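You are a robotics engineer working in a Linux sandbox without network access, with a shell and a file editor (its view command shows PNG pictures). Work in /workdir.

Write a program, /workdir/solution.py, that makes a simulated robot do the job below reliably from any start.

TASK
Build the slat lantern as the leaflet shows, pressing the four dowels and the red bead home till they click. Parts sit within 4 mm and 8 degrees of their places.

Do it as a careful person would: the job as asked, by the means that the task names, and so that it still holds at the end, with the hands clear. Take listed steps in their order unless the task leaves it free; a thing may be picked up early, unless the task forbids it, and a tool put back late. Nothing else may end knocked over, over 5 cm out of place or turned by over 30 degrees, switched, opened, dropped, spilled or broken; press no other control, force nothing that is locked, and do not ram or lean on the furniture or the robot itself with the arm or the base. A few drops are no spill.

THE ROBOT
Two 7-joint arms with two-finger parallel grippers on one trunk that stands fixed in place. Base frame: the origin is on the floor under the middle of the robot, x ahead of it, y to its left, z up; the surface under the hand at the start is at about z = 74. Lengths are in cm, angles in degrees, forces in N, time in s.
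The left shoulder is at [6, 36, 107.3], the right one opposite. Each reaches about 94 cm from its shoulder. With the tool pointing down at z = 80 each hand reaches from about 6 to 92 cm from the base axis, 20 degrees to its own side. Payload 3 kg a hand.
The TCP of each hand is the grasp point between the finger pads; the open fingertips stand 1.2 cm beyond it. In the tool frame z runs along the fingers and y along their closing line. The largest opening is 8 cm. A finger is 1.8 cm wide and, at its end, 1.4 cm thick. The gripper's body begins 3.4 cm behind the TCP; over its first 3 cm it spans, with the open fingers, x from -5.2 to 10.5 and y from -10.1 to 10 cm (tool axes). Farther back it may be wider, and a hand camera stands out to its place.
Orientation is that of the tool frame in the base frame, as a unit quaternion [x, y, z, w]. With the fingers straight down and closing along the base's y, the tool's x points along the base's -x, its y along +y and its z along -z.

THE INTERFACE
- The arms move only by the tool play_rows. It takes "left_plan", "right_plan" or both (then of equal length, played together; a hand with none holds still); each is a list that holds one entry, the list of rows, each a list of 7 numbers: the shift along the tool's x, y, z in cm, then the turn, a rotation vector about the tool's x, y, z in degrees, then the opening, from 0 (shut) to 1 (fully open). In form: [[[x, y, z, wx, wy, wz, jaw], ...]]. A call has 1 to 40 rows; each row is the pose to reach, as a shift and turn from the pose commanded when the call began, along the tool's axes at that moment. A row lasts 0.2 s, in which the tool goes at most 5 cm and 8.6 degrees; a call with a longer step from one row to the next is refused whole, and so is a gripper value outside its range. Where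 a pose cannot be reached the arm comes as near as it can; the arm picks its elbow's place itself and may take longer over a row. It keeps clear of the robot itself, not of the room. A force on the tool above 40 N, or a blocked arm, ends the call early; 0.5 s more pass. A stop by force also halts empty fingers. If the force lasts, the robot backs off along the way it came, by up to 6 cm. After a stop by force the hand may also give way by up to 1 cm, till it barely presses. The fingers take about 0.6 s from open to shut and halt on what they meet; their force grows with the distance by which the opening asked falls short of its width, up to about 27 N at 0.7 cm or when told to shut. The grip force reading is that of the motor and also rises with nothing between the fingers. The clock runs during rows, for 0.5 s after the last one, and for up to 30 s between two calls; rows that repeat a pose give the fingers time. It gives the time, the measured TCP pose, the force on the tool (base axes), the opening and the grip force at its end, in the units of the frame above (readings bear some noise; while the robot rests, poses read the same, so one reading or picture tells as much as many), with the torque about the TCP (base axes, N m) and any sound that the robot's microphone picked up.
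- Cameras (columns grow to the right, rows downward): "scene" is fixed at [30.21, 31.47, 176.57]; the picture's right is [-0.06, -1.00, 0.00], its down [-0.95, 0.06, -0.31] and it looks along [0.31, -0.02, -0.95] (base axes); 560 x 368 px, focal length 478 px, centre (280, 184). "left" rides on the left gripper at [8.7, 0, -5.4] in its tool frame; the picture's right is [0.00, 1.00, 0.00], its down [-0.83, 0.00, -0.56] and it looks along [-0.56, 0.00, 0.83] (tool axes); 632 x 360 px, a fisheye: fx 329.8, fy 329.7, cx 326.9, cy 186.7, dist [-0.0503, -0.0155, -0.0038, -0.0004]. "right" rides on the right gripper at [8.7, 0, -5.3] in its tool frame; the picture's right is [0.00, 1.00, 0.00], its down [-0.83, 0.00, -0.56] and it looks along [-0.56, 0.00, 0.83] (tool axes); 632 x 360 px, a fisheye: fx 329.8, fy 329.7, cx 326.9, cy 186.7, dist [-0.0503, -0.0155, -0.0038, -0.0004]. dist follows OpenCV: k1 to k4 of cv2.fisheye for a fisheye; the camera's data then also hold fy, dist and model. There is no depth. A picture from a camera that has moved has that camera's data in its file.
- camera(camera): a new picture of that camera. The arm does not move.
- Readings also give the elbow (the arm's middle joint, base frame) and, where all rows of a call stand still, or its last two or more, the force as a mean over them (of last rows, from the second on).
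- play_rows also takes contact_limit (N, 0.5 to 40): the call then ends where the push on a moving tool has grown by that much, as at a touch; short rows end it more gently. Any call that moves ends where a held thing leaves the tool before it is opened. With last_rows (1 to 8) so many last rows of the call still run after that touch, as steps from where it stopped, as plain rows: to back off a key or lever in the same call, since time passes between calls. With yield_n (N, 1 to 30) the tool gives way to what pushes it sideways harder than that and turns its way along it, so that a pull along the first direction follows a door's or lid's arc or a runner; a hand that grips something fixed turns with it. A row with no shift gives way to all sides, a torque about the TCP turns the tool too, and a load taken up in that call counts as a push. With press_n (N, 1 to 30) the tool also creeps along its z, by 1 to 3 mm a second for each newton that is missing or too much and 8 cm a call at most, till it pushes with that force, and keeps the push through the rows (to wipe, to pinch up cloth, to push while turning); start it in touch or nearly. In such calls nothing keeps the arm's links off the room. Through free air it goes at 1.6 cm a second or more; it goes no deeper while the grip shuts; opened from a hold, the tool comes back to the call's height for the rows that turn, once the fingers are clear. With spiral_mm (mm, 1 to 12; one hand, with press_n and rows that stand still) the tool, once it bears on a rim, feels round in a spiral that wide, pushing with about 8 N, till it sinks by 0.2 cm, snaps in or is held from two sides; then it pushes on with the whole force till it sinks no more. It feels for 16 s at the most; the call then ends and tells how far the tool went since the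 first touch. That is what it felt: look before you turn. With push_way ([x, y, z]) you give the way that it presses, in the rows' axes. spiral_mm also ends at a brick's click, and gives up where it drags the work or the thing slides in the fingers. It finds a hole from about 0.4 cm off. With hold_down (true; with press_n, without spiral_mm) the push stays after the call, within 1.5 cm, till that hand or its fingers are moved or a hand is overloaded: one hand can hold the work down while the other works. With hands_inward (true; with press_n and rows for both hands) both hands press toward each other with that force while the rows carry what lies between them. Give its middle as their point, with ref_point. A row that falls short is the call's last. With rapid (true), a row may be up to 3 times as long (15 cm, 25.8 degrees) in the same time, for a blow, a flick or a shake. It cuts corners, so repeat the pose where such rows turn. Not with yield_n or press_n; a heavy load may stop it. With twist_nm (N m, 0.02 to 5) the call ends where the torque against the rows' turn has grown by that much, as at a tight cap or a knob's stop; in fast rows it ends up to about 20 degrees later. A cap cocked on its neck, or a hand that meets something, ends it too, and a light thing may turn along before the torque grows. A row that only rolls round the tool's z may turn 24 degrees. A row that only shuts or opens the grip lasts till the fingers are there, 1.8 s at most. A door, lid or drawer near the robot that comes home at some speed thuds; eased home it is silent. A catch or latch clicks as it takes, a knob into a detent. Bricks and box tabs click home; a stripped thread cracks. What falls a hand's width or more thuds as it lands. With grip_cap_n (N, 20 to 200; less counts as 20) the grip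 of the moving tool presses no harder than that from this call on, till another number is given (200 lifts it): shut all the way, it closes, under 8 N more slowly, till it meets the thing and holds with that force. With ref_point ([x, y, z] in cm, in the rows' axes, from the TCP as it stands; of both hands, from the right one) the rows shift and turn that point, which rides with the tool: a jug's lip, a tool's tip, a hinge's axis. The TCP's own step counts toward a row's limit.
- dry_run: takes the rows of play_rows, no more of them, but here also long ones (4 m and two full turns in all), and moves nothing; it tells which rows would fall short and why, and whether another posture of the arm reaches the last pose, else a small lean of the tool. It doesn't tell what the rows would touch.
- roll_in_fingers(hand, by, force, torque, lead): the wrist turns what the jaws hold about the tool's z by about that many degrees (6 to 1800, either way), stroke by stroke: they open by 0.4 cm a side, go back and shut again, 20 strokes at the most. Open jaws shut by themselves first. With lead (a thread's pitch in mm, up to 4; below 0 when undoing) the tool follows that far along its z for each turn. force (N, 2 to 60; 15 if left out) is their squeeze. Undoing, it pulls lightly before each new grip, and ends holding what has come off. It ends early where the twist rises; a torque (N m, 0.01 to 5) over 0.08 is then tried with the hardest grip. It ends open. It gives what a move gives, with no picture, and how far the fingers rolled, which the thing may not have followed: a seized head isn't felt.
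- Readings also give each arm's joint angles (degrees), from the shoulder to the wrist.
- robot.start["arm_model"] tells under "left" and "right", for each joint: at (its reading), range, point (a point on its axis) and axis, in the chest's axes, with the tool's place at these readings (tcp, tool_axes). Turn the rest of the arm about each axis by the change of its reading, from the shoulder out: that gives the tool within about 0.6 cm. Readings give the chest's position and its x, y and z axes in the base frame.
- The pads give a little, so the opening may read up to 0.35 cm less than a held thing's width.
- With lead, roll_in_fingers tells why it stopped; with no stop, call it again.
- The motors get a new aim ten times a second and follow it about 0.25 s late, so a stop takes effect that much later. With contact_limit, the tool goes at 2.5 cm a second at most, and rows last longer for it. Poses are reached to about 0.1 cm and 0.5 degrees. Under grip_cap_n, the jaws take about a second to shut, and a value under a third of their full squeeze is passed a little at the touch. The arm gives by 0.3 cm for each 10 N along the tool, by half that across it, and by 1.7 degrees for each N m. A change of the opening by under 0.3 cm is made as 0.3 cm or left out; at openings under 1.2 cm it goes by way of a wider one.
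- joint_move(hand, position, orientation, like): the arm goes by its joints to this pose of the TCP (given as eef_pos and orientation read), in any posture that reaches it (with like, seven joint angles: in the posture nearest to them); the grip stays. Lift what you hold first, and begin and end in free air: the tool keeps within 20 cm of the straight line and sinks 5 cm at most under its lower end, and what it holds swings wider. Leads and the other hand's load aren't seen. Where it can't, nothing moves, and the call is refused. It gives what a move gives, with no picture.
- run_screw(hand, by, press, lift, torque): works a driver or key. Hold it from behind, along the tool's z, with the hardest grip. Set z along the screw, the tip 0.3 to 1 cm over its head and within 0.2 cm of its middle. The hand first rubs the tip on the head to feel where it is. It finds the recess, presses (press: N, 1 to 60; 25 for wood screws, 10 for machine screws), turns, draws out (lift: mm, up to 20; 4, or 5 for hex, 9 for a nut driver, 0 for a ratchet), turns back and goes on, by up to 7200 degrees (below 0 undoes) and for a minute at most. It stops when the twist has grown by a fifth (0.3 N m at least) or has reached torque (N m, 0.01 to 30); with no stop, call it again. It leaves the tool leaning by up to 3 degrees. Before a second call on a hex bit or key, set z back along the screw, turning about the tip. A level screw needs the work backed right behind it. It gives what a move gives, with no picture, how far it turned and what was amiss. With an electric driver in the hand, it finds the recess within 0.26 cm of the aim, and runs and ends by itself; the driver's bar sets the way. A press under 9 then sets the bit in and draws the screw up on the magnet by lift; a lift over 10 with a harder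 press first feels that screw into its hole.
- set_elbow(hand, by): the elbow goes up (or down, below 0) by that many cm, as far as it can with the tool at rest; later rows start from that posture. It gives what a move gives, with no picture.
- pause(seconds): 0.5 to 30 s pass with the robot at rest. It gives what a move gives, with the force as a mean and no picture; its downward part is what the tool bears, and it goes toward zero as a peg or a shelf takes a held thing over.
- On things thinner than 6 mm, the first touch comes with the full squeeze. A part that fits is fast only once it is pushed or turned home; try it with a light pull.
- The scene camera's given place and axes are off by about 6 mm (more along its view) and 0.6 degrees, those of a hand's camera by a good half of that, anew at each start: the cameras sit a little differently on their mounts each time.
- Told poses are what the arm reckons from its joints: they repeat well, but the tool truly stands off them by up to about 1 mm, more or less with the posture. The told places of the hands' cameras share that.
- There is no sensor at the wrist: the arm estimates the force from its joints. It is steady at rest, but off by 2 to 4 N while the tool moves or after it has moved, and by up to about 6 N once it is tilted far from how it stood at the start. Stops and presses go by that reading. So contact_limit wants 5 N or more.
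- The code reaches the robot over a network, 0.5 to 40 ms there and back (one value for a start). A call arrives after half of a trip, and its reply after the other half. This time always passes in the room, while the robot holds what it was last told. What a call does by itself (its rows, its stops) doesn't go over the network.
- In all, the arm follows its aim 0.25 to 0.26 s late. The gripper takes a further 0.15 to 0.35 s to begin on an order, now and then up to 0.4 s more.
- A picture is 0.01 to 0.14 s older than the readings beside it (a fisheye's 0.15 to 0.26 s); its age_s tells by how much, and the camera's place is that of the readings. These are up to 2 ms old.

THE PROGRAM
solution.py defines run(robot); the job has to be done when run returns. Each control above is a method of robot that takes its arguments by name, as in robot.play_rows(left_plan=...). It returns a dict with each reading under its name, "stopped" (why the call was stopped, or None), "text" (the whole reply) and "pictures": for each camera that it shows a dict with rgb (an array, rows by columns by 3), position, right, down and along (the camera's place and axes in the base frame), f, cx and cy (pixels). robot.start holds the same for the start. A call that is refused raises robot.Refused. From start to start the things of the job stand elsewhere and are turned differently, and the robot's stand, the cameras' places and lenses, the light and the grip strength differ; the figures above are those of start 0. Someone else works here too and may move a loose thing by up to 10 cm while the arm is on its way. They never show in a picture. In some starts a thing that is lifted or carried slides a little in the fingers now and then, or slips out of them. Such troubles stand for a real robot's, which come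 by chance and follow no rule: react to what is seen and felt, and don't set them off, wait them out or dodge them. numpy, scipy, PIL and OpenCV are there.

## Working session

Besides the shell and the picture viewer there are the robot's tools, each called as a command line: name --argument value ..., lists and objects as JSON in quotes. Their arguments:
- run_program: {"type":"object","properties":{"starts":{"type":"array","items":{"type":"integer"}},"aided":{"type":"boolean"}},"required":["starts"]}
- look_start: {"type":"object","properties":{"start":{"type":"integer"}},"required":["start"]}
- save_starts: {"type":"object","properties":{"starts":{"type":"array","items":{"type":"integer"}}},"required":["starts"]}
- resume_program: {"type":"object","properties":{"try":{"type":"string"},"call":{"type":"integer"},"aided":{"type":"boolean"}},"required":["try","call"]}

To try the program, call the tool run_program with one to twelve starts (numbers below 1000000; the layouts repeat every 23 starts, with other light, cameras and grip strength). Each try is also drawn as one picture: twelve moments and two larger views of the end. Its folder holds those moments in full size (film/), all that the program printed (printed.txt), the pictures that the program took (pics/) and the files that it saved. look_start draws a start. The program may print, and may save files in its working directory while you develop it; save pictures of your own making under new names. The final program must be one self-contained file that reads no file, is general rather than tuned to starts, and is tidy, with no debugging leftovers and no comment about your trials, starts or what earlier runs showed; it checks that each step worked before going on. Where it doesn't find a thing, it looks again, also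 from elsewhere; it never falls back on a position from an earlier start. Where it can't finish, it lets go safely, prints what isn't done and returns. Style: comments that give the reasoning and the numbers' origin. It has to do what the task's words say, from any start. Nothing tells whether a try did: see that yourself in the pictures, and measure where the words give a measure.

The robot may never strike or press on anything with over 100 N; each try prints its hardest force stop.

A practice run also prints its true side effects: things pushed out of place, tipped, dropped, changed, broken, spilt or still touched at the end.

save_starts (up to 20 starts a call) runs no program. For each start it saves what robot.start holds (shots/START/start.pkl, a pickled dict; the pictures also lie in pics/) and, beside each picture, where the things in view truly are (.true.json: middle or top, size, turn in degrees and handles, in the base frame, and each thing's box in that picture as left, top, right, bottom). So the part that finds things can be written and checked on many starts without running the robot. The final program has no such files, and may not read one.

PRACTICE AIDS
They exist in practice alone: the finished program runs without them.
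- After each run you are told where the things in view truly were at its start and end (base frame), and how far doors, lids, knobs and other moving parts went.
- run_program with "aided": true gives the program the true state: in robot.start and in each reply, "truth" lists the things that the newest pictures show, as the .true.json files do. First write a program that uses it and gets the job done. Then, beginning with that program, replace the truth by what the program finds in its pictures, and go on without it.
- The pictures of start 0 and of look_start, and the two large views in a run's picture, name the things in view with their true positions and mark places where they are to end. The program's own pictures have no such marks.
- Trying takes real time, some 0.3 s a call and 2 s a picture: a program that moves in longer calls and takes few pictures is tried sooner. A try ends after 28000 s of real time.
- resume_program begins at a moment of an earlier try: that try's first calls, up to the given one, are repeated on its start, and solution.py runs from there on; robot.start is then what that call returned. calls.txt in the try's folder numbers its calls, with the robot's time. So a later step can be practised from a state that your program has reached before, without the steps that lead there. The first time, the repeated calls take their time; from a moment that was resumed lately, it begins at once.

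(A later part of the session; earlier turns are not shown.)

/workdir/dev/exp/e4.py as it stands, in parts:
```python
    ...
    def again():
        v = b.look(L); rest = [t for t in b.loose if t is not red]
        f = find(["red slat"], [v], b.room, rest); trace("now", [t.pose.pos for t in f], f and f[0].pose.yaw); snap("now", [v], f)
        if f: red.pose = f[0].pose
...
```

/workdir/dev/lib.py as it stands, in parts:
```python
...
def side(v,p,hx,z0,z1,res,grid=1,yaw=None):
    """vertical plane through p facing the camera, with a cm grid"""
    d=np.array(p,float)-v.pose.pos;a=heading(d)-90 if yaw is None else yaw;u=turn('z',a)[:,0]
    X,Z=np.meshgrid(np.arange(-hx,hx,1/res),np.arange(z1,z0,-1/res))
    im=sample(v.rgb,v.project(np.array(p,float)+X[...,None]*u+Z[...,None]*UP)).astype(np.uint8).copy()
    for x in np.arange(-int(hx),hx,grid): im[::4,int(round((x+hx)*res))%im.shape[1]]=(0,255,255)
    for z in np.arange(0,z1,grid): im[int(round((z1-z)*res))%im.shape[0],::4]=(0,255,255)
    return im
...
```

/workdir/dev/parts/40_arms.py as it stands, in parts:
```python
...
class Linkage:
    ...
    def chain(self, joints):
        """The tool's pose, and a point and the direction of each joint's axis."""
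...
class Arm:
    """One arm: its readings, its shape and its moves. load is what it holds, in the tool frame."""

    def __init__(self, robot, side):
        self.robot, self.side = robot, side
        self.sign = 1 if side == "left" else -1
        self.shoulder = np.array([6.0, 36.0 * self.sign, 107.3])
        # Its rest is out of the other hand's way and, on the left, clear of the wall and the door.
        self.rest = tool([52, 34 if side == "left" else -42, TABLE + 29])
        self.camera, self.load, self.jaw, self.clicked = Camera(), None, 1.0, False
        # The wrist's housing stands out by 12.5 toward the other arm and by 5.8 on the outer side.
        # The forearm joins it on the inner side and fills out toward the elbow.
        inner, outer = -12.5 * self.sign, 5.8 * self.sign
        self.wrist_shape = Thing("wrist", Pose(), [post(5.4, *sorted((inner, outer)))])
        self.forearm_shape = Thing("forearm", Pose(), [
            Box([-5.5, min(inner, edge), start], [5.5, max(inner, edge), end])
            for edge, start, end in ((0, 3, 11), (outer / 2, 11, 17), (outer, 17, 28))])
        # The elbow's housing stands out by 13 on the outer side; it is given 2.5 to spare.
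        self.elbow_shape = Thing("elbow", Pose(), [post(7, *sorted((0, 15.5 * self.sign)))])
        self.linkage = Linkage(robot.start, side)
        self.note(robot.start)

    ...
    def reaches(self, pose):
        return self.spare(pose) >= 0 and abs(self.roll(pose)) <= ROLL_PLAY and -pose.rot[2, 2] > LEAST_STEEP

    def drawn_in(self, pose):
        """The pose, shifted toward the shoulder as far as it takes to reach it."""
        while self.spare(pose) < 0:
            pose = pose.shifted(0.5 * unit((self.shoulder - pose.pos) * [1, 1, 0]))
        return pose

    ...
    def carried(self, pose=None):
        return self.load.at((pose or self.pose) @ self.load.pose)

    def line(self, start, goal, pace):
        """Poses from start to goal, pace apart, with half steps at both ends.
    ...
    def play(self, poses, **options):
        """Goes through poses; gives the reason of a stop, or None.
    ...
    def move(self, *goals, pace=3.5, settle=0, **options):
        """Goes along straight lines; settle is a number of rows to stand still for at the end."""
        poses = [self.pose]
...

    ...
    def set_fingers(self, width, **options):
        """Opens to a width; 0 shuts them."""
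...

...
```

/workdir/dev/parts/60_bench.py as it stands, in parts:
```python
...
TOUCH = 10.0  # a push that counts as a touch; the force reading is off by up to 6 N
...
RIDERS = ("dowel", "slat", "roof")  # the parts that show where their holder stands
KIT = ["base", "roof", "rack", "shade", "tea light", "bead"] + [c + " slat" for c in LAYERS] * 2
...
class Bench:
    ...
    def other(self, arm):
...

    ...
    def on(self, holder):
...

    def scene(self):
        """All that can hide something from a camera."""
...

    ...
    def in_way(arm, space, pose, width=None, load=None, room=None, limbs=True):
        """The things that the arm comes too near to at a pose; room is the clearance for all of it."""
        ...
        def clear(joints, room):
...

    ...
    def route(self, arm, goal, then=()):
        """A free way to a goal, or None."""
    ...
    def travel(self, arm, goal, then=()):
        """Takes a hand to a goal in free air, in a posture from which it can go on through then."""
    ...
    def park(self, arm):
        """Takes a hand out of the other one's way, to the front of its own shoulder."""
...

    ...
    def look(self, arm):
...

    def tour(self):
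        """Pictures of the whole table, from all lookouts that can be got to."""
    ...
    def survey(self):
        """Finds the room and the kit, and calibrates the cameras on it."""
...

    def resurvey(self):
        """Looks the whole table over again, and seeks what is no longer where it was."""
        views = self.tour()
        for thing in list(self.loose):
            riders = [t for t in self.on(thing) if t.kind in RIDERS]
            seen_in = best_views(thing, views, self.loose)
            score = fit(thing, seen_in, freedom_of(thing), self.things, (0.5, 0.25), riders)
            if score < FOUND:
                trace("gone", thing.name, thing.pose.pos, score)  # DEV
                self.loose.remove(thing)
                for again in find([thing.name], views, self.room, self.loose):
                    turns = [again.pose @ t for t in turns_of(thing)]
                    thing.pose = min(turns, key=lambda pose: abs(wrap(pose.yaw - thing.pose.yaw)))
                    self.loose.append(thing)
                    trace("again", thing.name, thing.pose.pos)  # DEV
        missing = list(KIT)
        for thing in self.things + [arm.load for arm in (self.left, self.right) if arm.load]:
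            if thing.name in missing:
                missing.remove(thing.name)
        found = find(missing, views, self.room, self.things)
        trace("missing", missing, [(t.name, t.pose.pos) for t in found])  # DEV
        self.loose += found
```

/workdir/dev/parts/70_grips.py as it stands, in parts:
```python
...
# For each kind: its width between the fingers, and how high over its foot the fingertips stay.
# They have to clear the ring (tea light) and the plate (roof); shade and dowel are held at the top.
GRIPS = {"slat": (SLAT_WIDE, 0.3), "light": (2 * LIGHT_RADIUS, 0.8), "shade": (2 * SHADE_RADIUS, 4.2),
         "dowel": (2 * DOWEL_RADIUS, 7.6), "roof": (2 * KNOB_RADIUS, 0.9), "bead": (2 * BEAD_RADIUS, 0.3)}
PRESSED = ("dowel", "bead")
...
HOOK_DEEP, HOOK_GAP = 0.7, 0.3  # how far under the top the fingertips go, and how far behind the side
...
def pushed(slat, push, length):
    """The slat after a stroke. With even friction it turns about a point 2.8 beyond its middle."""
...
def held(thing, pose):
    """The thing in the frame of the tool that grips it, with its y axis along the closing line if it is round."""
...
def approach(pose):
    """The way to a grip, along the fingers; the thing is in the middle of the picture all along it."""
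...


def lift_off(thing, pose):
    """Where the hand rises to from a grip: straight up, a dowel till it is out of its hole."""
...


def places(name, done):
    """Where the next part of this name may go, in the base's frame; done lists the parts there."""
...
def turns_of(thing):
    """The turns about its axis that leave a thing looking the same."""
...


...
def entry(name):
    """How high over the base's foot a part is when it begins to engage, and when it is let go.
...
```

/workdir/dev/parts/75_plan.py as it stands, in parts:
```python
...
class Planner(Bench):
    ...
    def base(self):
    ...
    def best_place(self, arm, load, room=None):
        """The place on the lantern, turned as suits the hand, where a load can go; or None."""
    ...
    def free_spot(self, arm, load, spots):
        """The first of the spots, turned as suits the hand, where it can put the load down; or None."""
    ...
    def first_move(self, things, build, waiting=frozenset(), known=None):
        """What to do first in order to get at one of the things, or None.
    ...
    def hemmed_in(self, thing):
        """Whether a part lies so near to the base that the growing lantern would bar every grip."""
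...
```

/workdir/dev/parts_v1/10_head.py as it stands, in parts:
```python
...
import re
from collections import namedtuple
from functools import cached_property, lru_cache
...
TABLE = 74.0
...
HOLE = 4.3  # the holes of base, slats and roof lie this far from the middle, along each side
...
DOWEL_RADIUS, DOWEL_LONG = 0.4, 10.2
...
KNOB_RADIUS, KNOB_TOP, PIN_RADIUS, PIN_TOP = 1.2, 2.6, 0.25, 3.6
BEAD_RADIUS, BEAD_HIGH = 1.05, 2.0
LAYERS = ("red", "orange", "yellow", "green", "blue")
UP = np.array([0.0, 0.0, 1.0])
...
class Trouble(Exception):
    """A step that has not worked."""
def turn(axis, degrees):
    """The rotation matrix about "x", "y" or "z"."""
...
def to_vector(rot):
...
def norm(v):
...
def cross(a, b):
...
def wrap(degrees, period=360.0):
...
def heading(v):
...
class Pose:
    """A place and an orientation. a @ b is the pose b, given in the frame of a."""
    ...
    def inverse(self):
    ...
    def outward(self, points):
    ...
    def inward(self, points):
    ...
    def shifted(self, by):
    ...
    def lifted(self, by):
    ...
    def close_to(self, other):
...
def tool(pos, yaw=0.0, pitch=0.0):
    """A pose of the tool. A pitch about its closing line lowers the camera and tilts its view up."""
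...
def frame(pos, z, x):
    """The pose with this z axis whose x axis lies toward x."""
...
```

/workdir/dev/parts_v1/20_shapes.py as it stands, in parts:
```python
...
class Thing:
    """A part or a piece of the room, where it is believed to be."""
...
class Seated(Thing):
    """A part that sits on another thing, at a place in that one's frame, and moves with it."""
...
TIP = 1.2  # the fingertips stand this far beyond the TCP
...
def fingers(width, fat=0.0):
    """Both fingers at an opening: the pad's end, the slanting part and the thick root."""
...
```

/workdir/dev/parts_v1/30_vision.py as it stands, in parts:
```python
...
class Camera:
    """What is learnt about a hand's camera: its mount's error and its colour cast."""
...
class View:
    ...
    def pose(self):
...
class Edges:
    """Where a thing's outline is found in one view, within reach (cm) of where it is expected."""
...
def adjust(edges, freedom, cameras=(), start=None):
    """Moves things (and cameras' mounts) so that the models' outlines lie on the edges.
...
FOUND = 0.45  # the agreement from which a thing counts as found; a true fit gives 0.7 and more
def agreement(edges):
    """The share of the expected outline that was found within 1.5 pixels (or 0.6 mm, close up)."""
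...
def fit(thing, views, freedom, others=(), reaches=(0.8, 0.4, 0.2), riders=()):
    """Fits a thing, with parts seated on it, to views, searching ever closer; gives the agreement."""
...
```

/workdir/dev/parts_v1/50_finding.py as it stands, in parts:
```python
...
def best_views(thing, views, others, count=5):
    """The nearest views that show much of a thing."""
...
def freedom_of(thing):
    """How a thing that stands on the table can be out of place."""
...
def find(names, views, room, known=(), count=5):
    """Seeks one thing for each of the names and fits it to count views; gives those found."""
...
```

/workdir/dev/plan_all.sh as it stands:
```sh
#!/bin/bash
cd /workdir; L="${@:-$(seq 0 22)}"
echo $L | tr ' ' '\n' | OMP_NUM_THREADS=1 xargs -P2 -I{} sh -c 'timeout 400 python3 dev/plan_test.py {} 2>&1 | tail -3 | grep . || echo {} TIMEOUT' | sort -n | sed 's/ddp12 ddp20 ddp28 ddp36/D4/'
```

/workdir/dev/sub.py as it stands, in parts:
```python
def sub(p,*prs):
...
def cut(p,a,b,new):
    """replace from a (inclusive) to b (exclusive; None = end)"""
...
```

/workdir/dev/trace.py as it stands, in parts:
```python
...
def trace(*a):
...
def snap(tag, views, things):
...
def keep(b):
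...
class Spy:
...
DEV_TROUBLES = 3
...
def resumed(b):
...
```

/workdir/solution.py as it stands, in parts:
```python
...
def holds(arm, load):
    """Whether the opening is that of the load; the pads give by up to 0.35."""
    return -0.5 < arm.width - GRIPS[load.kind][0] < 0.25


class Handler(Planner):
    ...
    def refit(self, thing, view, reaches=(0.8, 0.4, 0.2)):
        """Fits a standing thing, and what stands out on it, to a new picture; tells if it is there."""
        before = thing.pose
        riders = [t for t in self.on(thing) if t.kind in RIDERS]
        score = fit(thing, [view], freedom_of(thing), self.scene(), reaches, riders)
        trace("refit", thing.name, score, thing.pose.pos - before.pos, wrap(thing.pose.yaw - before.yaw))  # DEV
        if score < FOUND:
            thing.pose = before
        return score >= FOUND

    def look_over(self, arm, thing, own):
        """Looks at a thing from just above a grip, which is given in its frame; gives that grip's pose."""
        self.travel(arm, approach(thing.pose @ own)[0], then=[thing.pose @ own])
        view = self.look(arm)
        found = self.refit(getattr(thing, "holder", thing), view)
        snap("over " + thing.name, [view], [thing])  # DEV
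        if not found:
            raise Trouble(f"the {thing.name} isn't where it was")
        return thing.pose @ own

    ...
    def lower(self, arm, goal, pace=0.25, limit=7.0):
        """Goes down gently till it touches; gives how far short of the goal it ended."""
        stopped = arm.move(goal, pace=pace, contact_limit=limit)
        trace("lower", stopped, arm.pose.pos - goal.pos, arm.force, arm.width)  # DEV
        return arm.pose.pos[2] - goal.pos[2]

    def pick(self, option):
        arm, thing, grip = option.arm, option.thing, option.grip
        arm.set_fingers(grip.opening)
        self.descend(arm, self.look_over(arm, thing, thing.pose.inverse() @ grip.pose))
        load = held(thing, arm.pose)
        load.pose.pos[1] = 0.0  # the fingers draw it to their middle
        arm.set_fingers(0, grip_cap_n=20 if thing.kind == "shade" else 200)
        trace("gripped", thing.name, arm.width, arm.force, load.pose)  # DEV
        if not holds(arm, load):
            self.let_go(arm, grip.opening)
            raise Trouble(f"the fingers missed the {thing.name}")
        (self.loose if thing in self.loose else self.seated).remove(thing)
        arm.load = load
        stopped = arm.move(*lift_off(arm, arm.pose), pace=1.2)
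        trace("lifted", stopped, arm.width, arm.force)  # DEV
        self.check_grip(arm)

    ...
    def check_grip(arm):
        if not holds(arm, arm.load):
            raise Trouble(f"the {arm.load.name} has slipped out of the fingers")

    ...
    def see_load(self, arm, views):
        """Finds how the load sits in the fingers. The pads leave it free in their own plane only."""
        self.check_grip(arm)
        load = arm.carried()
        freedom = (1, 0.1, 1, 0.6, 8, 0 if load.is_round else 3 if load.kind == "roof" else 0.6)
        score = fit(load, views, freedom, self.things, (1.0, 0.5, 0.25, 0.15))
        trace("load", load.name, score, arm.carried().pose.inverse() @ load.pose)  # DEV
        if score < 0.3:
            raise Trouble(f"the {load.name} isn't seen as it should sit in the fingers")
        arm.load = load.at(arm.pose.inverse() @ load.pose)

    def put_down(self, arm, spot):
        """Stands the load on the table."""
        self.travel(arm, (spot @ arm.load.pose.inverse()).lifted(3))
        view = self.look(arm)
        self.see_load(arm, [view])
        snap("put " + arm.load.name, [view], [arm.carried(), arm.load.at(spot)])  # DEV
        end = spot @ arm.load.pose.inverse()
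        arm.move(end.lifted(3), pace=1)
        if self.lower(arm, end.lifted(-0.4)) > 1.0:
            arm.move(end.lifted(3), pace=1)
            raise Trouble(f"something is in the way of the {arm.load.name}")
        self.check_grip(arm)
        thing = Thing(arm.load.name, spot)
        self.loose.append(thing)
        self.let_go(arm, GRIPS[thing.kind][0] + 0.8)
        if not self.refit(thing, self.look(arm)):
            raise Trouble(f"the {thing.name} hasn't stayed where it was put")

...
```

```bash
cd /workdir && cat > dev/parts/80_hands.py <<'EOF'
# ---------------------------------------------------------------------------------------------
# Handling parts
# ---------------------------------------------------------------------------------------------
def holds(arm, load):
    """Whether the opening is that of the load; the pads give by up to 0.35."""
    return -0.5 < arm.width - GRIPS[load.kind][0] < 0.25


class Handler(Planner):
    """Picks parts up, pushes them and puts them down."""

    def refit(self, thing, view, reaches=(0.8, 0.4, 0.2)):
        """Fits a standing thing, and what stands out on it, to a new picture; tells if it is there."""
        before = thing.pose
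        riders = [t for t in self.on(thing) if t.kind in RIDERS]
        score = fit(thing, [view], freedom_of(thing), self.scene(), reaches, riders)
        trace("refit", thing.name, score, thing.pose.pos - before.pos, wrap(thing.pose.yaw - before.yaw))  # DEV
        if score < FOUND:
            thing.pose = before
        return score >= FOUND

    def reach_for(self, arm, thing, pose, then=(), short=0.0):
        """Looks at a thing from above a grip, and goes down to that grip, or to a little short of it.

        then are the poses that are to follow, for which the elbow is set beforehand.
        """
        own = thing.pose.inverse() @ pose
        self.failed.append(pose)  # till it has worked
        self.travel(arm, approach(pose)[0], [pose, *then])
        view = self.look(arm)
        found = self.refit(getattr(thing, "holder", thing), view)
        snap("over " + thing.name, [view], [thing])  # DEV
        if not found:
            self.failed.pop()
            raise Trouble(f"the {thing.name} isn't where it was")
        way = [*approach(thing.pose @ own)[:2], thing.pose @ own @ Pose([0, 0, -short])]
        stopped = arm.move(*way[1:], pace=0.5, settle=1, contact_limit=TOUCH)
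        trace("down", stopped, arm.pose.pos - way[-1].pos, arm.force, arm.joints)  # DEV
        if not arm.pose.close_to(way[-1]):
            arm.move(way[0])
            raise Trouble(f"the fingers met something on their way to the {thing.name}")
        self.failed.pop()

    @staticmethod
    def lower(arm, goal, pace=0.25, limit=7.0):
        """Goes down gently till it touches; gives how far short of the goal it ended."""
        stopped = arm.move(goal, pace=pace, contact_limit=limit)
        trace("lower", stopped, arm.pose.pos - goal.pos, arm.force, arm.width)  # DEV
        return arm.pose.pos[2] - goal.pos[2]

    @staticmethod
    def draw_back(arm):
        arm.move(arm.drawn_in(approach(arm.pose)[0]), pace=2, settle=2)

    def pick(self, arm, thing, grip, bound):
        """Grips and lifts a thing; bound is the pose that the thing is bound for."""
        arm.set_fingers(grip.opening)
        self.reach_for(arm, thing, grip.pose, [bound @ held(thing, grip.pose).pose.inverse()])
        load = held(thing, arm.pose)
        load.pose.pos[1] = 0.0  # the fingers draw it to their middle
        arm.set_fingers(0, grip_cap_n=20 if thing.kind == "shade" else 200)
        trace("gripped", thing.name, arm.width, arm.force, load.pose)  # DEV
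        if not holds(arm, load):
            self.failed.append(grip.pose)
            self.let_go(arm, grip.opening)
            raise Trouble(f"the fingers missed the {thing.name}")
        (self.loose if thing in self.loose else self.seated).remove(thing)
        arm.load, arm.source = load, thing
        stopped = arm.move(lift_off(thing, arm.pose), pace=1.2)
        trace("lifted", stopped, arm.width, arm.force)  # DEV
        self.check_grip(arm)

    @staticmethod
    def check_grip(arm):
        if not holds(arm, arm.load):
            raise Trouble(f"the {arm.load.name} has slipped out of the fingers")

    def let_go(self, arm, opening):
        arm.load = None
        arm.set_fingers(opening)
        self.draw_back(arm)

    def see_load(self, arm, views):
        """Finds how the load sits in the fingers. The pads leave it free in their own plane only."""
        self.check_grip(arm)
        load = arm.carried()
        freedom = (1, 0.1, 1, 0.6, 8, 0 if load.is_round else 3 if load.kind == "roof" else 0.6)
        score = fit(load, views, freedom, self.things, (1.0, 0.5, 0.25, 0.15))
        trace("load", load.name, score, arm.carried().pose.inverse() @ load.pose)  # DEV
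        if score < 0.3:
            snap("noload", views, [arm.carried()])  # DEV
            raise Trouble(f"the {load.name} isn't seen as it should sit in the fingers")
        arm.load = load.at(arm.pose.inverse() @ load.pose)

    def put_down(self, arm, thing):
        """Stands the load where thing is: on the table, or back in the rack."""
        def end():
            turns = [thing.pose @ t @ arm.load.pose.inverse() for t in turns_of(thing)]
            return min(turns, key=lambda pose: norm(to_vector(pose.rot.T @ planned.rot)))

        planned = thing.pose @ arm.load.pose.inverse()
        self.travel(arm, lift_off(thing, planned).lifted(0.5), [planned])
        view = self.look(arm)
        self.see_load(arm, [view])
        snap("put " + arm.load.name, [view], [arm.carried(), thing])  # DEV
        arm.move(lift_off(thing, end()), pace=1)
        if self.lower(arm, end().lifted(-0.4)) > 1.0:
            arm.move(lift_off(thing, end()), pace=1)
            raise Trouble(f"something is in the way of the {thing.name}")
        self.check_grip(arm)
        (self.seated if isinstance(thing, Seated) else self.loose).append(thing)
        self.let_go(arm, GRIPS[thing.kind][0] + 0.8)
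        if not self.refit(getattr(thing, "holder", thing), self.look(arm)):
            raise Trouble(f"the {thing.name} hasn't stayed where it was put")

    def push(self, arm, slat, hook, push, length):
        """Pushes a slat along the table with the shut fingertips."""
        def stroke():
            return slat.pose.rot @ push.way

        arm.set_fingers(0)
        self.reach_for(arm, slat, hook.pose, [hook.pose.shifted(stroke() * length)])
        start = arm.pose
        stopped = arm.move(start.shifted(stroke() * (length + HOOK_GAP)), pace=0.5, settle=1, contact_limit=TOUCH)
        gone = (arm.pose.pos - start.pos) @ stroke() - HOOK_GAP
        trace("pushed", stopped, length, gone, arm.force)  # DEV
        arm.move(arm.pose.shifted(-HOOK_GAP * stroke()))
        slat.pose = pushed(slat, push, max(gone, 0)).pose
        self.draw_back(arm)
        self.failed.append(hook.pose)  # should the slat not have followed, it is tried in another way
        view = self.look(arm)
        found = self.refit(slat, view, (1.6, 0.8, 0.4, 0.2))
        snap("pushed", [view], [slat])  # DEV
        if not found:
            raise Trouble(f"the {slat.name} hasn't gone where it was pushed")
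EOF
cat > dev/parts/85_seating.py <<'EOF'
# ---------------------------------------------------------------------------------------------
# Putting parts on the lantern
# ---------------------------------------------------------------------------------------------
# Where a part doesn't go in as aimed, it is tried again a little to each side.
FEELS = [(0, 0, 0), (0, 0, 0), (0.2, 0, 0), (-0.2, 0, 0), (0, 0.2, 0), (0, -0.2, 0)]
GIVE, HARDEST = 0.03, 37.0  # the arm gives by this much for each N, and stops by itself at 40 N


class Fitter(Handler):
    """Lines parts up with the lantern, lowers them into their places and presses them home."""

    def face(self, arm, target, bearing):
        """Puts a hand where it sees a point from the side, along about this bearing; tells if it could."""
        for swerve, far, high in itertools.product((0, -20, 20, -35, 35), (24, 29, 19), (17, 22)):
            place = target * [1, 1, 0] + UP * (TABLE + high) - far * turn("z", bearing + swerve)[:, 0]
            spot = tool(place, bearing + swerve, 14)
            if self.route(arm, spot):
                if not arm.load:
                    arm.set_fingers(8)
                self.travel(arm, spot)
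                return True
        return False

    def post_witness(self, arm):
        """Has the other hand look along the closing line, to see what the hand's own camera can't."""
        witness, bearing = self.other(arm), heading(arm.pose.rot[:, 1])
        bearing += 180 * (np.sin(np.radians(bearing)) * witness.sign > 0)
        return self.face(witness, arm.carried().middle, bearing)

    def register(self, view):
        """Ties a view to the base as the other camera sees it, so that their errors drop out."""
        view.told, grey = view.pose, view.camera.grey
        view.camera = Camera()
        view.camera.grey = grey
        marks = [self.base, *(t for t in self.on(self.base) if t.kind in RIDERS)]
        for reach in (0.6, 0.3):
            edges = [Edges(t, view, reach, self.scene()) for t in marks]
            adjust(edges, {}, [view.camera])
        trace("register", agreement(edges), view.camera.mount)  # DEV
        return view

    def see_lantern(self, arm, witnessed):
        """Finds the base in the hand's picture; gives that view and the witness's."""
        views = [self.look(arm)]
        if not self.refit(self.base, views[0]):
            snap("nobase", views, [self.base, *self.on(self.base)])  # DEV
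            raise Trouble("the base isn't where it was")
        return views + [self.register(self.look(self.other(arm)))] if witnessed else views

    def see_both(self, arm, witnessed):
        """Finds the lantern and the load. Both are seen in one picture, and so alike in error."""
        views = self.see_lantern(arm, witnessed)
        if arm.load.kind == "bead":
            self.sits_right(next(t for t in self.seated if t.kind == "roof"), views)
        self.see_load(arm, views)
        snap("aim " + arm.load.name, views, [arm.carried(), self.base, *self.on(self.base)])  # DEV

    def as_built(self, thing, place):
        """A place, shifted and turned to suit what the part goes on: the dowels' tops, or the roof's pin."""
        if thing.kind == "bead":
            roof = next(t for t in self.seated if t.kind == "roof")
            return Pose(roof.place.outward([0, 0, KNOB_TOP]), place.rot)
        if thing.kind not in ("slat", "roof"):
            return place
        tops = place.inward([t.place.outward(UP * DOWEL_LONG) for t in self.on(self.base) if t.kind == "dowel"])
        tops = tops[np.abs(tops[:, 1]) < thing.high[1]] * [1, 1, 0]
        holes = np.round(tops / HOLE) * HOLE
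        return place @ Pose(tops.mean(0), turn("z", np.degrees(cross(holes, tops)[:, 2].sum() / (holes ** 2).sum())))

    def over(self, arm, place, height):
        """The tool's pose that holds the load over a place on the base, with its foot at a height."""
        lined_up = self.base.pose @ self.as_built(arm.load, place)
        return lined_up.lifted(height - place.pos[2]) @ arm.load.pose.inverse()

    def aim(self, arm, place, witnessed):
        """Lines the load up just over its place."""
        for _ in range(4):
            self.see_both(arm, witnessed)
            goal = self.over(arm, place, entry(arm.load.name)[0] + 0.8)
            trace("aim", goal.pos - arm.pose.pos, to_vector(goal.rot @ arm.pose.rot.T), arm.joints)  # DEV
            if arm.pose.close_to(goal):
                return
            self.travel(arm, goal)
        raise Trouble(f"the {arm.load.name} can't be lined up")

    @staticmethod
    def press(arm, end):
        """Presses straight down toward the tool's pose end, till it clicks, and eases off again.

        A part stays as it stands at the click, and the arm gives sideways under the load. So it goes
        by short steps, each of which also takes the tool back onto the line.
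        """
        start, asked = arm.pose.pos[2], 0.0
        while not arm.clicked and arm.force[2] < HARDEST - 2 and arm.pose.pos[2] > end.pos[2] - 0.5 and asked < 4:
            step = min(0.2, GIVE * (HARDEST - arm.force[2]))
            asked += step
            stopped = arm.play([Pose([*end.pos[:2], arm.pose.pos[2] - step], end.rot)] * 2)
            trace("press", stopped, arm.clicked, arm.pose.pos - end.pos, to_vector(arm.pose.rot @ end.rot.T), arm.force, arm.width)  # DEV
            if stopped:
                return
        arm.play([arm.pose.lifted(max(asked - (start - arm.pose.pos[2]), 0))] * 2)
        trace("eased", arm.pose.pos - end.pos, arm.force)  # DEV

    def insert(self, arm, place, feel, witnessed):
        """Lowers the load into its place, aiming off by feel; tells whether it went in."""
        kind, (engage, release) = arm.load.kind, entry(arm.load.name)

        def at(height):
            return self.over(arm, place, height).shifted(feel)

        def short():
            return arm.pose.pos[2] - at(release).pos[2]

        arm.clicked = False
        arm.move(at(engage + 0.6), pace=0.5, contact_limit=TOUCH)
        self.lower(arm, at(release if kind == "slat" else release - 0.3))
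        self.check_grip(arm)
        if kind in ("light", "shade"):
            # Their seats have as little as 0.1 cm of play, so they may come to bear on the rim.
            if 0.2 < short() < engage - release + 0.4:
                arm.play([arm.pose] * 8, press_n=10, spiral_mm=3, push_way=(-arm.pose.rot[2]).tolist())
                trace("spiral", short(), arm.force)  # DEV
            return short() < 0.3
        if kind in PRESSED:
            if short() > engage - release - 0.1:
                return False
            self.press(arm, self.over(arm, place, release))
            if arm.clicked:
                return True
        elif short() > 0.45:
            return False
        # The part may have given way in the fingers instead, so a picture has to confirm it.
        self.see_both(arm, witnessed)
        foot = place.inverse() @ self.base.pose.inverse() @ arm.carried().pose
        trace("in", foot, foot.tilt)  # DEV
        deepest = engage - 0.3 if kind in PRESSED else release + 0.6
        return norm(foot.pos[:2]) < 0.7 and place.pos[2] + foot.pos[2] < deepest

    def seat(self, arm):
        """Puts the load in its place on the lantern, and sees that it sits there."""
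        name, kind = arm.load.name, arm.load.kind
        place = self.best_place(arm, arm.load) or self.best_place(arm, arm.load, room=0.1)
        if place is None:
            raise Trouble(f"the {name} can't be put in as it is held")
        self.travel(arm, self.over(arm, place, entry(name)[0] + 0.8), [self.over(arm, place, entry(name)[1])])
        witnessed = kind in PRESSED and self.post_witness(arm)
        for feel in FEELS:
            self.aim(arm, place, witnessed)
            start = arm.pose
            if self.insert(arm, place, feel, witnessed):
                break
            arm.move(start, pace=1, settle=2)
        else:
            raise Trouble(f"the {name} doesn't go in")
        part = Seated(name, self.base, place)
        part.home = arm.clicked or kind not in PRESSED
        self.seated.append(part)
        self.let_go(arm, GRIPS[kind][0] + 0.8)
        self.check_seat(arm, part, witnessed)

    def sits_right(self, part, views):
        """Whether a part is seen in its place; notes how it sits there.

        Parts have about 0.15 cm of play. A dowel may lean, and a push fit may stand proud.
        """
        twin, others = Thing(part.name, part.pose), [t for t in self.scene() if t is not part]
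        rise = 0.1 if part.home else 0.8
        freedom = {"dowel": (0.1, 0.1, rise, 1.5, 1.5, 0), "bead": (0.1, 0.1, rise, 0, 0, 0),
                   "slat": (0.15, 0.15, 0.15, 0, 0, 1), "roof": (0.15, 0.15, 0.15, 0.5, 0.5, 1)}
        score = fit(twin, views, freedom.get(part.kind, (0.1, 0.1, 0, 0, 0, 0)), others, (0.5, 0.3, 0.2))
        off = twin.middle - part.middle
        trace("sits", part.name, score, off, self.base.pose.inverse() @ twin.pose, "top", self.base.pose.inward(twin.pose.outward(UP * twin.high[2])))  # DEV
        snap("sits " + part.name, views, [twin])  # DEV
        if score < FOUND or norm(off[:2]) > 0.4 or abs(off[2]) > 0.3 + rise:
            return False
        if part.kind in freedom:
            part.pose = twin.pose
        return True

    def check_seat(self, arm, part, witnessed):
        """Looks at a part that has been let go: from above and, in doubt, from the side."""
        if self.sits_right(part, self.see_lantern(arm, witnessed)):
            return
        if self.face(arm, part.middle, heading(part.middle - arm.shoulder)):
            if self.sits_right(part, self.see_lantern(arm, False)):
                return
        self.seated.remove(part)
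        raise Trouble(f"the {part.name} isn't seen in its place")

    def press_home(self, part):
        """Presses a dowel or the bead on its top with the shut fingertips, till it clicks."""
        arm = self.left
        place = self.as_built(part, min(places(part.name, []), key=lambda p: norm(p.pos - part.place.pos)))
        top, home = (pose.outward([0, 0, part.high[2] + TIP]) for pose in (part.pose, self.base.pose @ place))
        space, bearing = self.space(arm, without=[part]), heading(top - arm.shoulder)
        yaws = [yaw for yaw in sorted(range(0, 360, 15), key=lambda yaw: abs(wrap(yaw - bearing)))
                if arm.reaches(tool(top, yaw)) and not self.in_way(arm, space, tool(home, yaw), 0.0)]
        if not yaws:
            raise Trouble(f"the top of the {part.name} can't be reached")
        arm.set_fingers(0)
        own = self.base.pose.inverse() @ tool(home, yaws[0])
        self.reach_for(arm, part, tool(top, yaws[0]), short=1.2)
        arm.clicked = False
        self.lower(arm, arm.pose.lifted(-2.5))
        self.press(arm, self.base.pose @ own)
        # One that bears the hardest push at its full depth has clicked unheard.
        part.home = arm.clicked or abs(arm.pose.pos[2] - home[2]) < 0.15
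        self.draw_back(arm)
        if not part.home:
            raise Trouble(f"the {part.name} doesn't click")
        part.place = place
        arm.set_fingers(4)
        self.check_seat(arm, part, False)
EOF
cat > dev/parts/90_job.py <<'EOF'
# ---------------------------------------------------------------------------------------------
# The job
# ---------------------------------------------------------------------------------------------
STEPS = ("tea light", "shade", "dowel", *(colour + " slat" for colour in LAYERS), "roof", "bead")
MOST_MOVES, MOST_TROUBLES = 90, 14


class Builder(Fitter):
    """Works through the leaflet, and takes stock anew whenever something has gone amiss."""

    def open_steps(self):
        done = [t for t in self.seated if t.holder.name == "base" and t.home]
        return [name for name in STEPS if places(name, done)]

    def next_option(self, name):
        # What the lantern would hem in is taken away while there is still room over the base.
        hemmed = [t for t in self.loose if name == "shade" and self.hemmed_in(t)]
        parts = [t for t in self.things if t.name == name and t not in self.on(self.base)]
        if not parts:
            raise Trouble(f"no {name} is to be found")
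        option = (hemmed and self.first_move(hemmed, False)) or self.first_move(parts, True)
        if not option:
            self.failed.clear()
            raise Trouble(f"there is no way to get at the {name}")
        return option

    def advance(self, name):
        """Makes one move toward putting in a part of this name."""
        keep(self)  # DEV
        for part in self.on(self.base):
            if not part.home:
                return self.press_home(part)
        for arm in (self.left, self.right):
            if arm.load:
                return self.seat(arm)
        _, arm, thing, action, grip, goal, _ = self.next_option(name)
        trace("=====", name, ":", action, thing.name, arm.side, thing.pose.pos, grip.pitch, grip.offset, grip.opening, goal)  # DEV
        self.park(self.other(arm))
        if action == "push":
            self.push(arm, thing, grip, *goal)
        elif action == "shift":
            self.pick(arm, thing, grip, goal.lifted(2))
            self.put_down(arm, Thing(thing.name, goal))
        else:
            self.pick(arm, thing, grip, (self.base.pose @ goal).lifted(entry(name)[0] + 0.8 - goal.pos[2]))
            self.seat(arm)

    def set_aside(self, arm):
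        """Gets rid of a load: a dowel goes back into the rack, any other part to a free spot."""
        if isinstance(arm.source, Seated):
            return self.put_down(arm, arm.source)
        spots = itertools.chain([arm.source.pose], self.spots(arm.carried()))
        spot = self.free_spot(arm, arm.load, spots)
        if spot is None:
            raise Trouble(f"there is no room to put the {arm.load.name} down")
        self.put_down(arm, Thing(arm.load.name, spot))

    def recover(self):
        """Frees the hands and takes stock."""
        for arm in (self.left, self.right):
            if arm.load and not holds(arm, arm.load):
                self.let_go(arm, 4)
        views = self.resurvey()
        for arm in (self.left, self.right):
            if arm.load and arm.load.kind != "dowel":
                self.set_aside(arm)
        # A part that is nowhere on the table may have fallen into its place.
        for name in self.open_steps()[:1]:
            for place in places(name, self.on(self.base)) if name in self.missing() else ():
                part = Seated(name, self.base, place)
                part.home = part.kind not in PRESSED
                if self.sits_right(part, best_views(part, views, [self.room.leaflet], 3)):
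                    self.seated.append(part)

    def build(self):
        troubles, amiss = 0, False
        for _ in range(MOST_MOVES):
            try:
                if amiss:
                    self.recover()
                amiss = False
                if not self.open_steps():
                    return
                self.advance(self.open_steps()[0])
            except Trouble as trouble:
                print(trouble)
                trace("TROUBLE", trouble)  # DEV
                troubles, amiss = troubles + 1, True
                if troubles > DEV_TROUBLES:  # DEV
                    return  # DEV
                if troubles > MOST_TROUBLES:
                    return


def run(robot):
    robot = Spy(robot)  # DEV
    builder = Builder(robot)
    builder.survey = lambda survey=builder.survey: resumed(builder) or survey()  # DEV
    builder.survey()
    builder.build()
    for arm in (builder.left, builder.right):
        builder.park(arm)
    print("open:", builder.open_steps())
EOF
cat dev/sub.py; cat dev/plan_test.py; cat dev/build.sh
```

```text
def sub(p,*prs):
    import glob
    p=glob.glob('/workdir/dev/parts/'+p+'*')[0];s=open(p).read()
    for a,b in zip(prs[::2],prs[1::2]):
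        assert s.count(a)==1,(p,a,s.count(a));s=s.replace(a,b)
    open(p,'w').write(s)
def cut(p,a,b,new):
    """replace from a (inclusive) to b (exclusive; None = end)"""
    import glob
    p=glob.glob('/workdir/dev/parts/'+p+'*')[0];s=open(p).read()
    assert s.count(a)==1,(p,a,s.count(a));i=s.index(a);j=len(s) if b is None else s.index(b,i+1)
    open(p,'w').write(s[:i]+new+s[j:])
import sys,time; sys.path.insert(0,'/workdir/dev')
from lib import *
class R: pass
LEAF={3:(84,19.2),14:(84,17.3)}
def walk(arm,way,pace=2.5):
    n=0
    for st in way:
        if isinstance(st,Pose):
            for p in arm.line(arm.pose,st,pace)+[st]: arm.joints=arm.linkage.follow(arm.joints,p)
            arm.pose=st
        else: arm.joints=st;n+=1
    return n
def setup(s):
    r=R();r.start=pickle.load(open(f'/workdir/shots/{s}/start.pkl','rb'))
    P=Planner(r);o=offset(s);f=LEAF.get(s,(83.4,16))
    P.room=Room(standing(51.95,51.75+o),standing(f[0],f[1]+o))
    P.loose=[t for t in truethings(s) if t.name!='dowel'];rack=Thing('rack',standing(79.5,-6.5+o,90));P.loose.append(rack)
    P.seated=[Seated('dowel',rack,Pose([k*4,0,.4])) for k in(-1.5,-.5,.5,1.5)]
    for c in SURV:
        if c%23==s: P.loose+=[Thing(n,Pose(p,r)) for n,p,r in pickle.load(open(f'/workdir/dev/cal/cal{c}.pkl','rb'))[1] if n=='bead']
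    walk(P.right,[P.right.rest]);walk(P.left,[tool([56,22,105],0,8)])
    for arm in (P.left,P.right):
        for x,y,z,yaw,pitch in LOOKOUTS[arm.side]:
            if go(P,arm,arm.drawn_in(P.room.corner@tool([x,y,z],yaw,pitch)))=='!': print('no lookout',arm.side,x,y)
        go(P,arm,arm.rest)
    return P
def go(P,arm,goal,then=()):
    w=P.route(arm,goal,then)
    if not w: walk(arm,[goal]);return '!'
    top=max(p.pos[2] for p in w if isinstance(p,Pose))-max(arm.pose.pos[2],goal.pos[2])
    n=walk(arm,w);TW.append(abs(arm.joints[2]))
    return '~'*n+(f'^{top:.0f}' if arm.load and top>2.6 else '')
TW=[]
def act(P,things,build,log):
    o=P.first_move(things,build)
    if o is None: log.append(f'NONE({things[0].name}@{[tuple(t.pose.pos[:2].round(1).tolist()) for t in things]})');raise Trouble
    t=o.thing;A=o.arm;tag=f'{t.name[0]+t.name.split()[-1][0]}{"R" if A is P.right else ""}'+(f'p{o.grip.pitch}' if o.grip.pitch else '')+(f'o{o.grip.offset}' if o.grip.offset else '')
    B=P.other(A)
    if not B.pose.close_to(B.rest): tag+=go(P,B,B.rest).replace('!','!park')
    A.width=o.grip.opening
    tag+=go(P,A,approach(o.grip.pose)[0],[o.grip.pose]).replace('!','!route');walk(A,[o.grip.pose])
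    if o.action=='push':
        pu,L=o.goal;w=t.pose.rot@pu.way;e=o.grip.pose.shifted(w*(L+.3));walk(A,[e,approach(e)[0]])
        t.pose=pushed(t,pu,L).pose;log.append(f'PUSH{(w*L)[:2].round().astype(int)}{"@%.1f"%pu.spot[0] if pu.spot[0] else ""}:{tag}');return False
    load=held(t,o.grip.pose);A.width=GRIPS[t.kind][0]
    (P.loose if t in P.loose else P.seated).remove(t)
    walk(A,[lift_off(t,o.grip.pose)]);A.load=load
    try:
        if o.action=='shift':
            p=o.goal;e=p@load.pose.inverse()
            tag+=go(P,A,e.lifted(3)).replace('!','!carry');walk(A,[e,approach(e)[0]])
            t.pose=p;P.loose.append(t);log.append('SHIFT:'+tag);return False
        pl=o.goal;e=P.base.pose@pl@load.pose.inverse()
        tag+=go(P,A,e.lifted(entry(t.name)[0]+0.8-pl.pos[2])).replace('!','!carry');e=e.lifted(entry(t.name)[1]-pl.pos[2]);walk(A,[e,A.drawn_in(approach(e)[0])])
        P.seated.append(Seated(t.name,P.base,pl));log.append(tag if tag[2:] else '.');return True
    finally: A.load=None
if __name__=='__main__':
  for s in [int(a) for a in sys.argv[1:]]:
    t0=time.time();P=setup(s);log=[]
    for name in ['tea light','shade']+['dowel']*4+[c+' slat' for c in LAYERS for _ in(0,1)]+['roof','bead']:
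        try:
            for k in range(8*(name=='shade')):
                H=[t for t in P.loose if P.hemmed_in(t)]
                if not H: break
                log.append('hem')
                try: act(P,H,False,log)
                except Trouble: break
            for k in range(12):
                T=[t for t in P.things if t.name==name and t not in P.on(P.base)]
                if not T or act(P,T,True,log): break
            else: log.append('LOOP');break
        except Trouble:
            if name not in('tea light','green slat'): break
            P.loose.remove(T[0])
    print(s,f'{time.time()-t0:.0f}s tw{max(TW):.0f}',' '.join(log),flush=True)
#!/bin/bash
# build.sh [extra files]   dev build;   build.sh final   strips the DEV lines
cd /workdir; : > solution.py
first=1; extra="$@"; [ "$1" = final ] && extra=""
for f in dev/parts/*.py $extra; do [ $first = 1 ] || printf '\n\n' >> solution.py; first=0; cat $f >> solution.py; done
if [ "$1" = final ]; then sed -i '/# DEV$/d' solution.py; else printf '\n\n' >> solution.py; cat dev/trace.py >> solution.py; fi
python3 -m py_compile solution.py && wc -l solution.py
```

```bash
cd /workdir && wc -l dev/parts/*.py && grep -n "def " dev/parts/80_hands.py dev/parts/85_seating.py dev/parts/90_job.py
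```

```text
   146 dev/parts/10_head.py
   245 dev/parts/20_shapes.py
   244 dev/parts/30_vision.py
   212 dev/parts/40_arms.py
   183 dev/parts/50_finding.py
   264 dev/parts/60_bench.py
   146 dev/parts/70_grips.py
   185 dev/parts/75_plan.py
   135 dev/parts/80_hands.py
   213 dev/parts/85_seating.py
   103 dev/parts/90_job.py
  2076 total
dev/parts/80_hands.py:4:def holds(arm, load):
dev/parts/80_hands.py:12:    def refit(self, thing, view, reaches=(0.8, 0.4, 0.2)):
dev/parts/80_hands.py:22:    def reach_for(self, arm, thing, pose, then=(), short=0.0):
dev/parts/80_hands.py:45:    def lower(arm, goal, pace=0.25, limit=7.0):
dev/parts/80_hands.py:52:    def draw_back(arm):
dev/parts/80_hands.py:55:    def pick(self, arm, thing, grip, bound):
dev/parts/80_hands.py:74:    def check_grip(arm):
dev/parts/80_hands.py:78:    def let_go(self, arm, opening):
dev/parts/80_hands.py:83:    def see_load(self, arm, views):
dev/parts/80_hands.py:95:    def put_down(self, arm, thing):
dev/parts/80_hands.py:97:        def end():
dev/parts/80_hands.py:116:    def push(self, arm, slat, hook, push, length):
dev/parts/80_hands.py:118:        def stroke():
dev/parts/85_seating.py:12:    def face(self, arm, target, bearing):
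dev/parts/85_seating.py:24:    def post_witness(self, arm):
dev/parts/85_seating.py:30:    def register(self, view):
dev/parts/85_seating.py:42:    def see_lantern(self, arm, witnessed):
dev/parts/85_seating.py:50:    def see_both(self, arm, witnessed):
dev/parts/85_seating.py:58:    def as_built(self, thing, place):
dev/parts/85_seating.py:70:    def over(self, arm, place, height):
dev/parts/85_seating.py:75:    def aim(self, arm, place, witnessed):
dev/parts/85_seating.py:87:    def press(arm, end):
dev/parts/85_seating.py:104:    def insert(self, arm, place, feel, witnessed):
dev/parts/85_seating.py:108:        def at(height):
dev/parts/85_seating.py:111:        def short():
dev/parts/85_seating.py:139:    def seat(self, arm):
dev/parts/85_seating.py:161:    def sits_right(self, part, views):
dev/parts/85_seating.py:180:    def check_seat(self, arm, part, witnessed):
dev/parts/85_seating.py:190:    def press_home(self, part):
dev/parts/90_job.py:11:    def open_steps(self):
dev/parts/90_job.py:15:    def next_option(self, name):
dev/parts/90_job.py:27:    def advance(self, name):
dev/parts/90_job.py:48:    def set_aside(self, arm):
dev/parts/90_job.py:58:    def recover(self):
dev/parts/90_job.py:75:    def build(self):
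dev/parts/90_job.py:95:def run(robot):
```

```bash
cd /workdir && cat > /tmp/ed.py <<'EOF'
import sys; sys.path.insert(0,'/workdir/dev')
from sub import *
sub('40','''        self.camera, self.load, self.jaw, self.clicked = Camera(), None, 1.0, False
''','''        self.camera, self.jaw, self.clicked = Camera(), 1.0, False
        self.load = self.source = None
''','''    """One arm: its readings, its shape and its moves. load is what it holds, in the tool frame."""
''','''    """One arm: its readings, its shape and its moves.

    load is what it holds, in the tool frame, and source is that thing as it stood before.
    """
''')
sub('60','''            self.park(self.other(arm))
            way = self.route(arm, goal, then)
''','''            self.park(self.other(arm))
            way = self.route(arm, goal, then) or self.route(arm, goal, then[:1])
''')
cut('60','    def resurvey(self):',None,'''    def missing(self):
        """The names of the parts of the kit whose places aren't known."""
        known = self.things + [arm.load for arm in (self.left, self.right) if arm.load]
        return list((Counter(KIT) - Counter(t.name for t in known)).elements())

    def resurvey(self):
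        """Looks the whole table over again and seeks what is no longer where it was; gives the views."""
        views = self.tour()
        for thing in list(self.loose):
            riders, before = [t for t in self.on(thing) if t.kind in RIDERS], thing.pose
            score = fit(thing, best_views(thing, views, self.loose), freedom_of(thing), self.things, (0.5, 0.25), riders)
            if score >= FOUND:
                continue
            trace("gone", thing.name, thing.pose.pos, score)  # DEV
            self.loose.remove(thing)
            thing.pose = before
            if thing.kind in ("base", "rack"):  # they carry their parts along, and can't get lost
                for again in find([thing.name], views, self.room, self.loose):
                    turns = [again.pose @ t for t in turns_of(thing)]
                    thing.pose = min(turns, key=lambda pose: abs(wrap(pose.yaw - before.yaw)))
                    trace("again", thing.name, thing.pose.pos)  # DEV
                self.loose.append(thing)
        missing = self.missing()
        found = find(missing, views, self.room, self.things)
        trace("missing", missing, [(t.name, t.pose.pos) for t in found])  # DEV
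        self.loose += found
        return views
''')
sub('10','from collections import namedtuple','from collections import Counter, namedtuple')
sub('70','''# They have to clear the ring (tea light) and the plate (roof); shade and dowel are held at the top.''','''# They have to clear the ring (tea light), the plate (roof) and the knob (bead); shade and dowel are
# held at the top.''','"bead": (2 * BEAD_RADIUS, 0.3)}','"bead": (2 * BEAD_RADIUS, 0.45)}')
EOF
python3 /tmp/ed.py && dev/build.sh && ls runs | tail -5; grep -l "slipped" runs/*/trace.txt; dev/plan_all.sh 2>&1 | tail -30
```

```text
2152 solution.py
018_start14
018_start2
018_start5
018_start8
019_start5
runs/018_start10/trace.txt
0 32s tw32 NONE(tea light@[(88.0, -1.6)]) hem SHIFT:os^4 hem SHIFT:os . . ddp4^9 ddp12 ddp12 . SHIFT:gsp20~^12 PUSH[ 0 -6]:rsp24o180~ rs~~ . . . PUSH[ 1 -4]:ysp16o180 . . . . bs~ .
1 39s tw24 . hem SHIFT:os hem SHIFT:bso-3 . ddp12 ddp20^9 ddp28 ddp36 . PUSH[ 0 -1]:gso180 SHIFT:gs PUSH[ 0 -6]:rsp24o180~ rs~ . . . PUSH[ 0 -3]:ysp8o180 ys~ . . . . .
2 26s tw33 tlp4 hem SHIFT:oso1 hem SHIFT:bso2 . ddp12 ddp20^9 ddp28 ddp36 rs~ rs~ . oso-1 . PUSH[ 0 -4]:ysp16o180 ys~ gsp4^3 gsp-20o-1 . . .
3 26s tw34 . hem SHIFT:bso-3^4 ss~ ddp12 ddp20^9 ddp28 ddp36 . . . . PUSH[ 0 -4]:ysp16o180~ ys~ PUSH[ 1 -3]@-4.5:yso150 ysp12o-2~ . . . . .
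4 34s tw30 tlp-4 hem SHIFT:os^4 hem SHIFT:bso1^4 . ddp12 ddp20^9 ddp28 ddp36 rs~ SHIFT:gso-3^9 PUSH[ 0 -4]:rsp16o180 rs~ . . . PUSH[ 0 -4]:ysp16o180 ys~ . . . . SHIFT:rrRp-44~^4 .
5 53s tw31 tlp20^4 . ddp12 ddp20~ ddp28 ddp36 rs~ SHIFT:gs~^9 PUSH[ 0 -6]:rsp16o180 . . SHIFT:gs^9 PUSH[-6  0]@5.6:ysp16o180 oso2 . PUSH[ 0 -3]:yso180 ys~ . . . bsp-44o-1 .
6 28s tw32 SHIFT:tlRp4^5 tl~ hem SHIFT:bso1 SHIFT:ssRp36^9 ss!park ddp12 ddp20^9 ddp28 ddp36 rs~ SHIFT:gs^4 PUSH[ 0 -3]:rso180 . . osp12o-2 . PUSH[ 0 -5]:ysp16o180 ys~ . . . . .
7 25s tw33 . hem SHIFT:bsp-4o-2^5 . ddp12 ddp20^9 ddp28 ddp36 rsp20o2~ SHIFT:gs PUSH[ 0 -4]:rsp8o180~ . . osp-4 . . . . . . .
8 52s tw24 . hem SHIFT:bs^4 . ddp12 ddp20^8 ddp28 ddp36 rs~ SHIFT:gs PUSH[ 0 -3]:rsp8o180 rs~ . . . SHIFT:gs SHIFT:bs SHIFT:bs PUSH[ 0 -5]:ysp32o165~ ys~ . . . . .
9 27s tw33 . hem SHIFT:os^4 hem SHIFT:bsp-12o-4~^6 . ddp12 ddp20^9 ddp28 ddp36 . PUSH[ 0 -4]:rsp16o180 . . . . ys~ . SHIFT:gsp4o4.7~^12 . . . .
10 13s tw31 tlp12 . ddp12 ddp20^9 ddp28 ddp36 rs~ . . oso2 . NONE(yellow slat@[(63.6, 49.0)])
11 35s tw25 . hem SHIFT:os^4 hem SHIFT:bso-2~^4 . ddp12 ddp20^9 ddp28 ddp36 rs~ SHIFT:gs^4 PUSH[ 1 -3]:rsp8o165 rsp4~ . . . PUSH[ 0 -5]:ysp24o180~ ys~ . . . . .
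12 28s tw36 . hem SHIFT:bsp4o-2^4 ss~ ddp12 ddp20^9 ddp28 ddp36 . SHIFT:gs^4 PUSH[-2 -4]:rsp24o195~ rso-2~ . . . PUSH[ 1 -4]:ysp16o165 ys~ . . . . rrp4
13 23s tw32 . hem SHIFT:bs^4 hem SHIFT:os . D4 rs~ PUSH[ 0 -4]:rsp16o180 rs~ . . . PUSH[-1 -4]:ysp24o180~ ys~ . NONE(green slat@[(87.8, 45.2)]) . . .
14 18s tw30 . hem SHIFT:bsp-4 . ddp12 ddp20^9 ddp28 ddp36 rs~ . . . . PUSH[-1 -4]:ysp16o180 ys~ . PUSH[1 0]@-4.5:gsp8o75 gs~ . . .
15 23s tw28 . . ddp12 ddp20^9 ddp28 ddp36 rs~ SHIFT:gs~ PUSH[ 0 -4]:rsp16o180~ rs~ . . . PUSH[ 0 -4]:ysp16o180 ys~ . . . . .
16 25s tw33 . hem SHIFT:bs hem SHIFT:os^4 hem SHIFT:os . ddp12 ddp20^9 ddp28 ddp36 rs~ PUSH[ 0 -3]:rsp8o180 rs~ . . . PUSH[-1 -3]:ysp16o180 ys~ . gsp28o1~ bs~ . .
17 23s tw30 . . ddp12 ddp20^9 ddp28 ddp36 rs~ SHIFT:gs PUSH[-1 -3]:rsp16o180 rso-1~ . oso1 . PUSH[-1 -4]:ysp16o180 ys~ . . . bso2 rrp4
18 11s tw24 . hem SHIFT:bs^4 . ddp12 ddp20^9 ddp28 ddp36 rs~ NONE(red slat@[(80.0, 50.1)])
19 33s tw31 SHIFT:tlRp4^9 . hem SHIFT:os^4 hem SHIFT:bso2^4 . ddp12 ddp20^9 ddp28 ddp36 rs~ SHIFT:gs PUSH[ 0 -3]:rso180 . . . . PUSH[-1 -4]:ysp24o180~ ys~ . . . bsp-12 .
20 31s tw25 . hem SHIFT:bs^4 hem SHIFT:osp-4 . ddp4 ddp12^9 ddp20 ddp20 rs~ SHIFT:gs^4 PUSH[ 0 -3]:rso180 . . . . PUSH[-1 -4]:ysp24o180 ys~ . . . . .
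21 9s tw18 . hem SHIFT:bs . ddp12 ddp20^9 ddp28 ddp36 rs~ NONE(red slat@[(83.7, 48.5)])
22 7s tw29 tlp12^4 hem SHIFT:bs . . ddp4^9 ddp12 ddp12 . . . NONE(orange slat@[(90.4, 54.1)])
```

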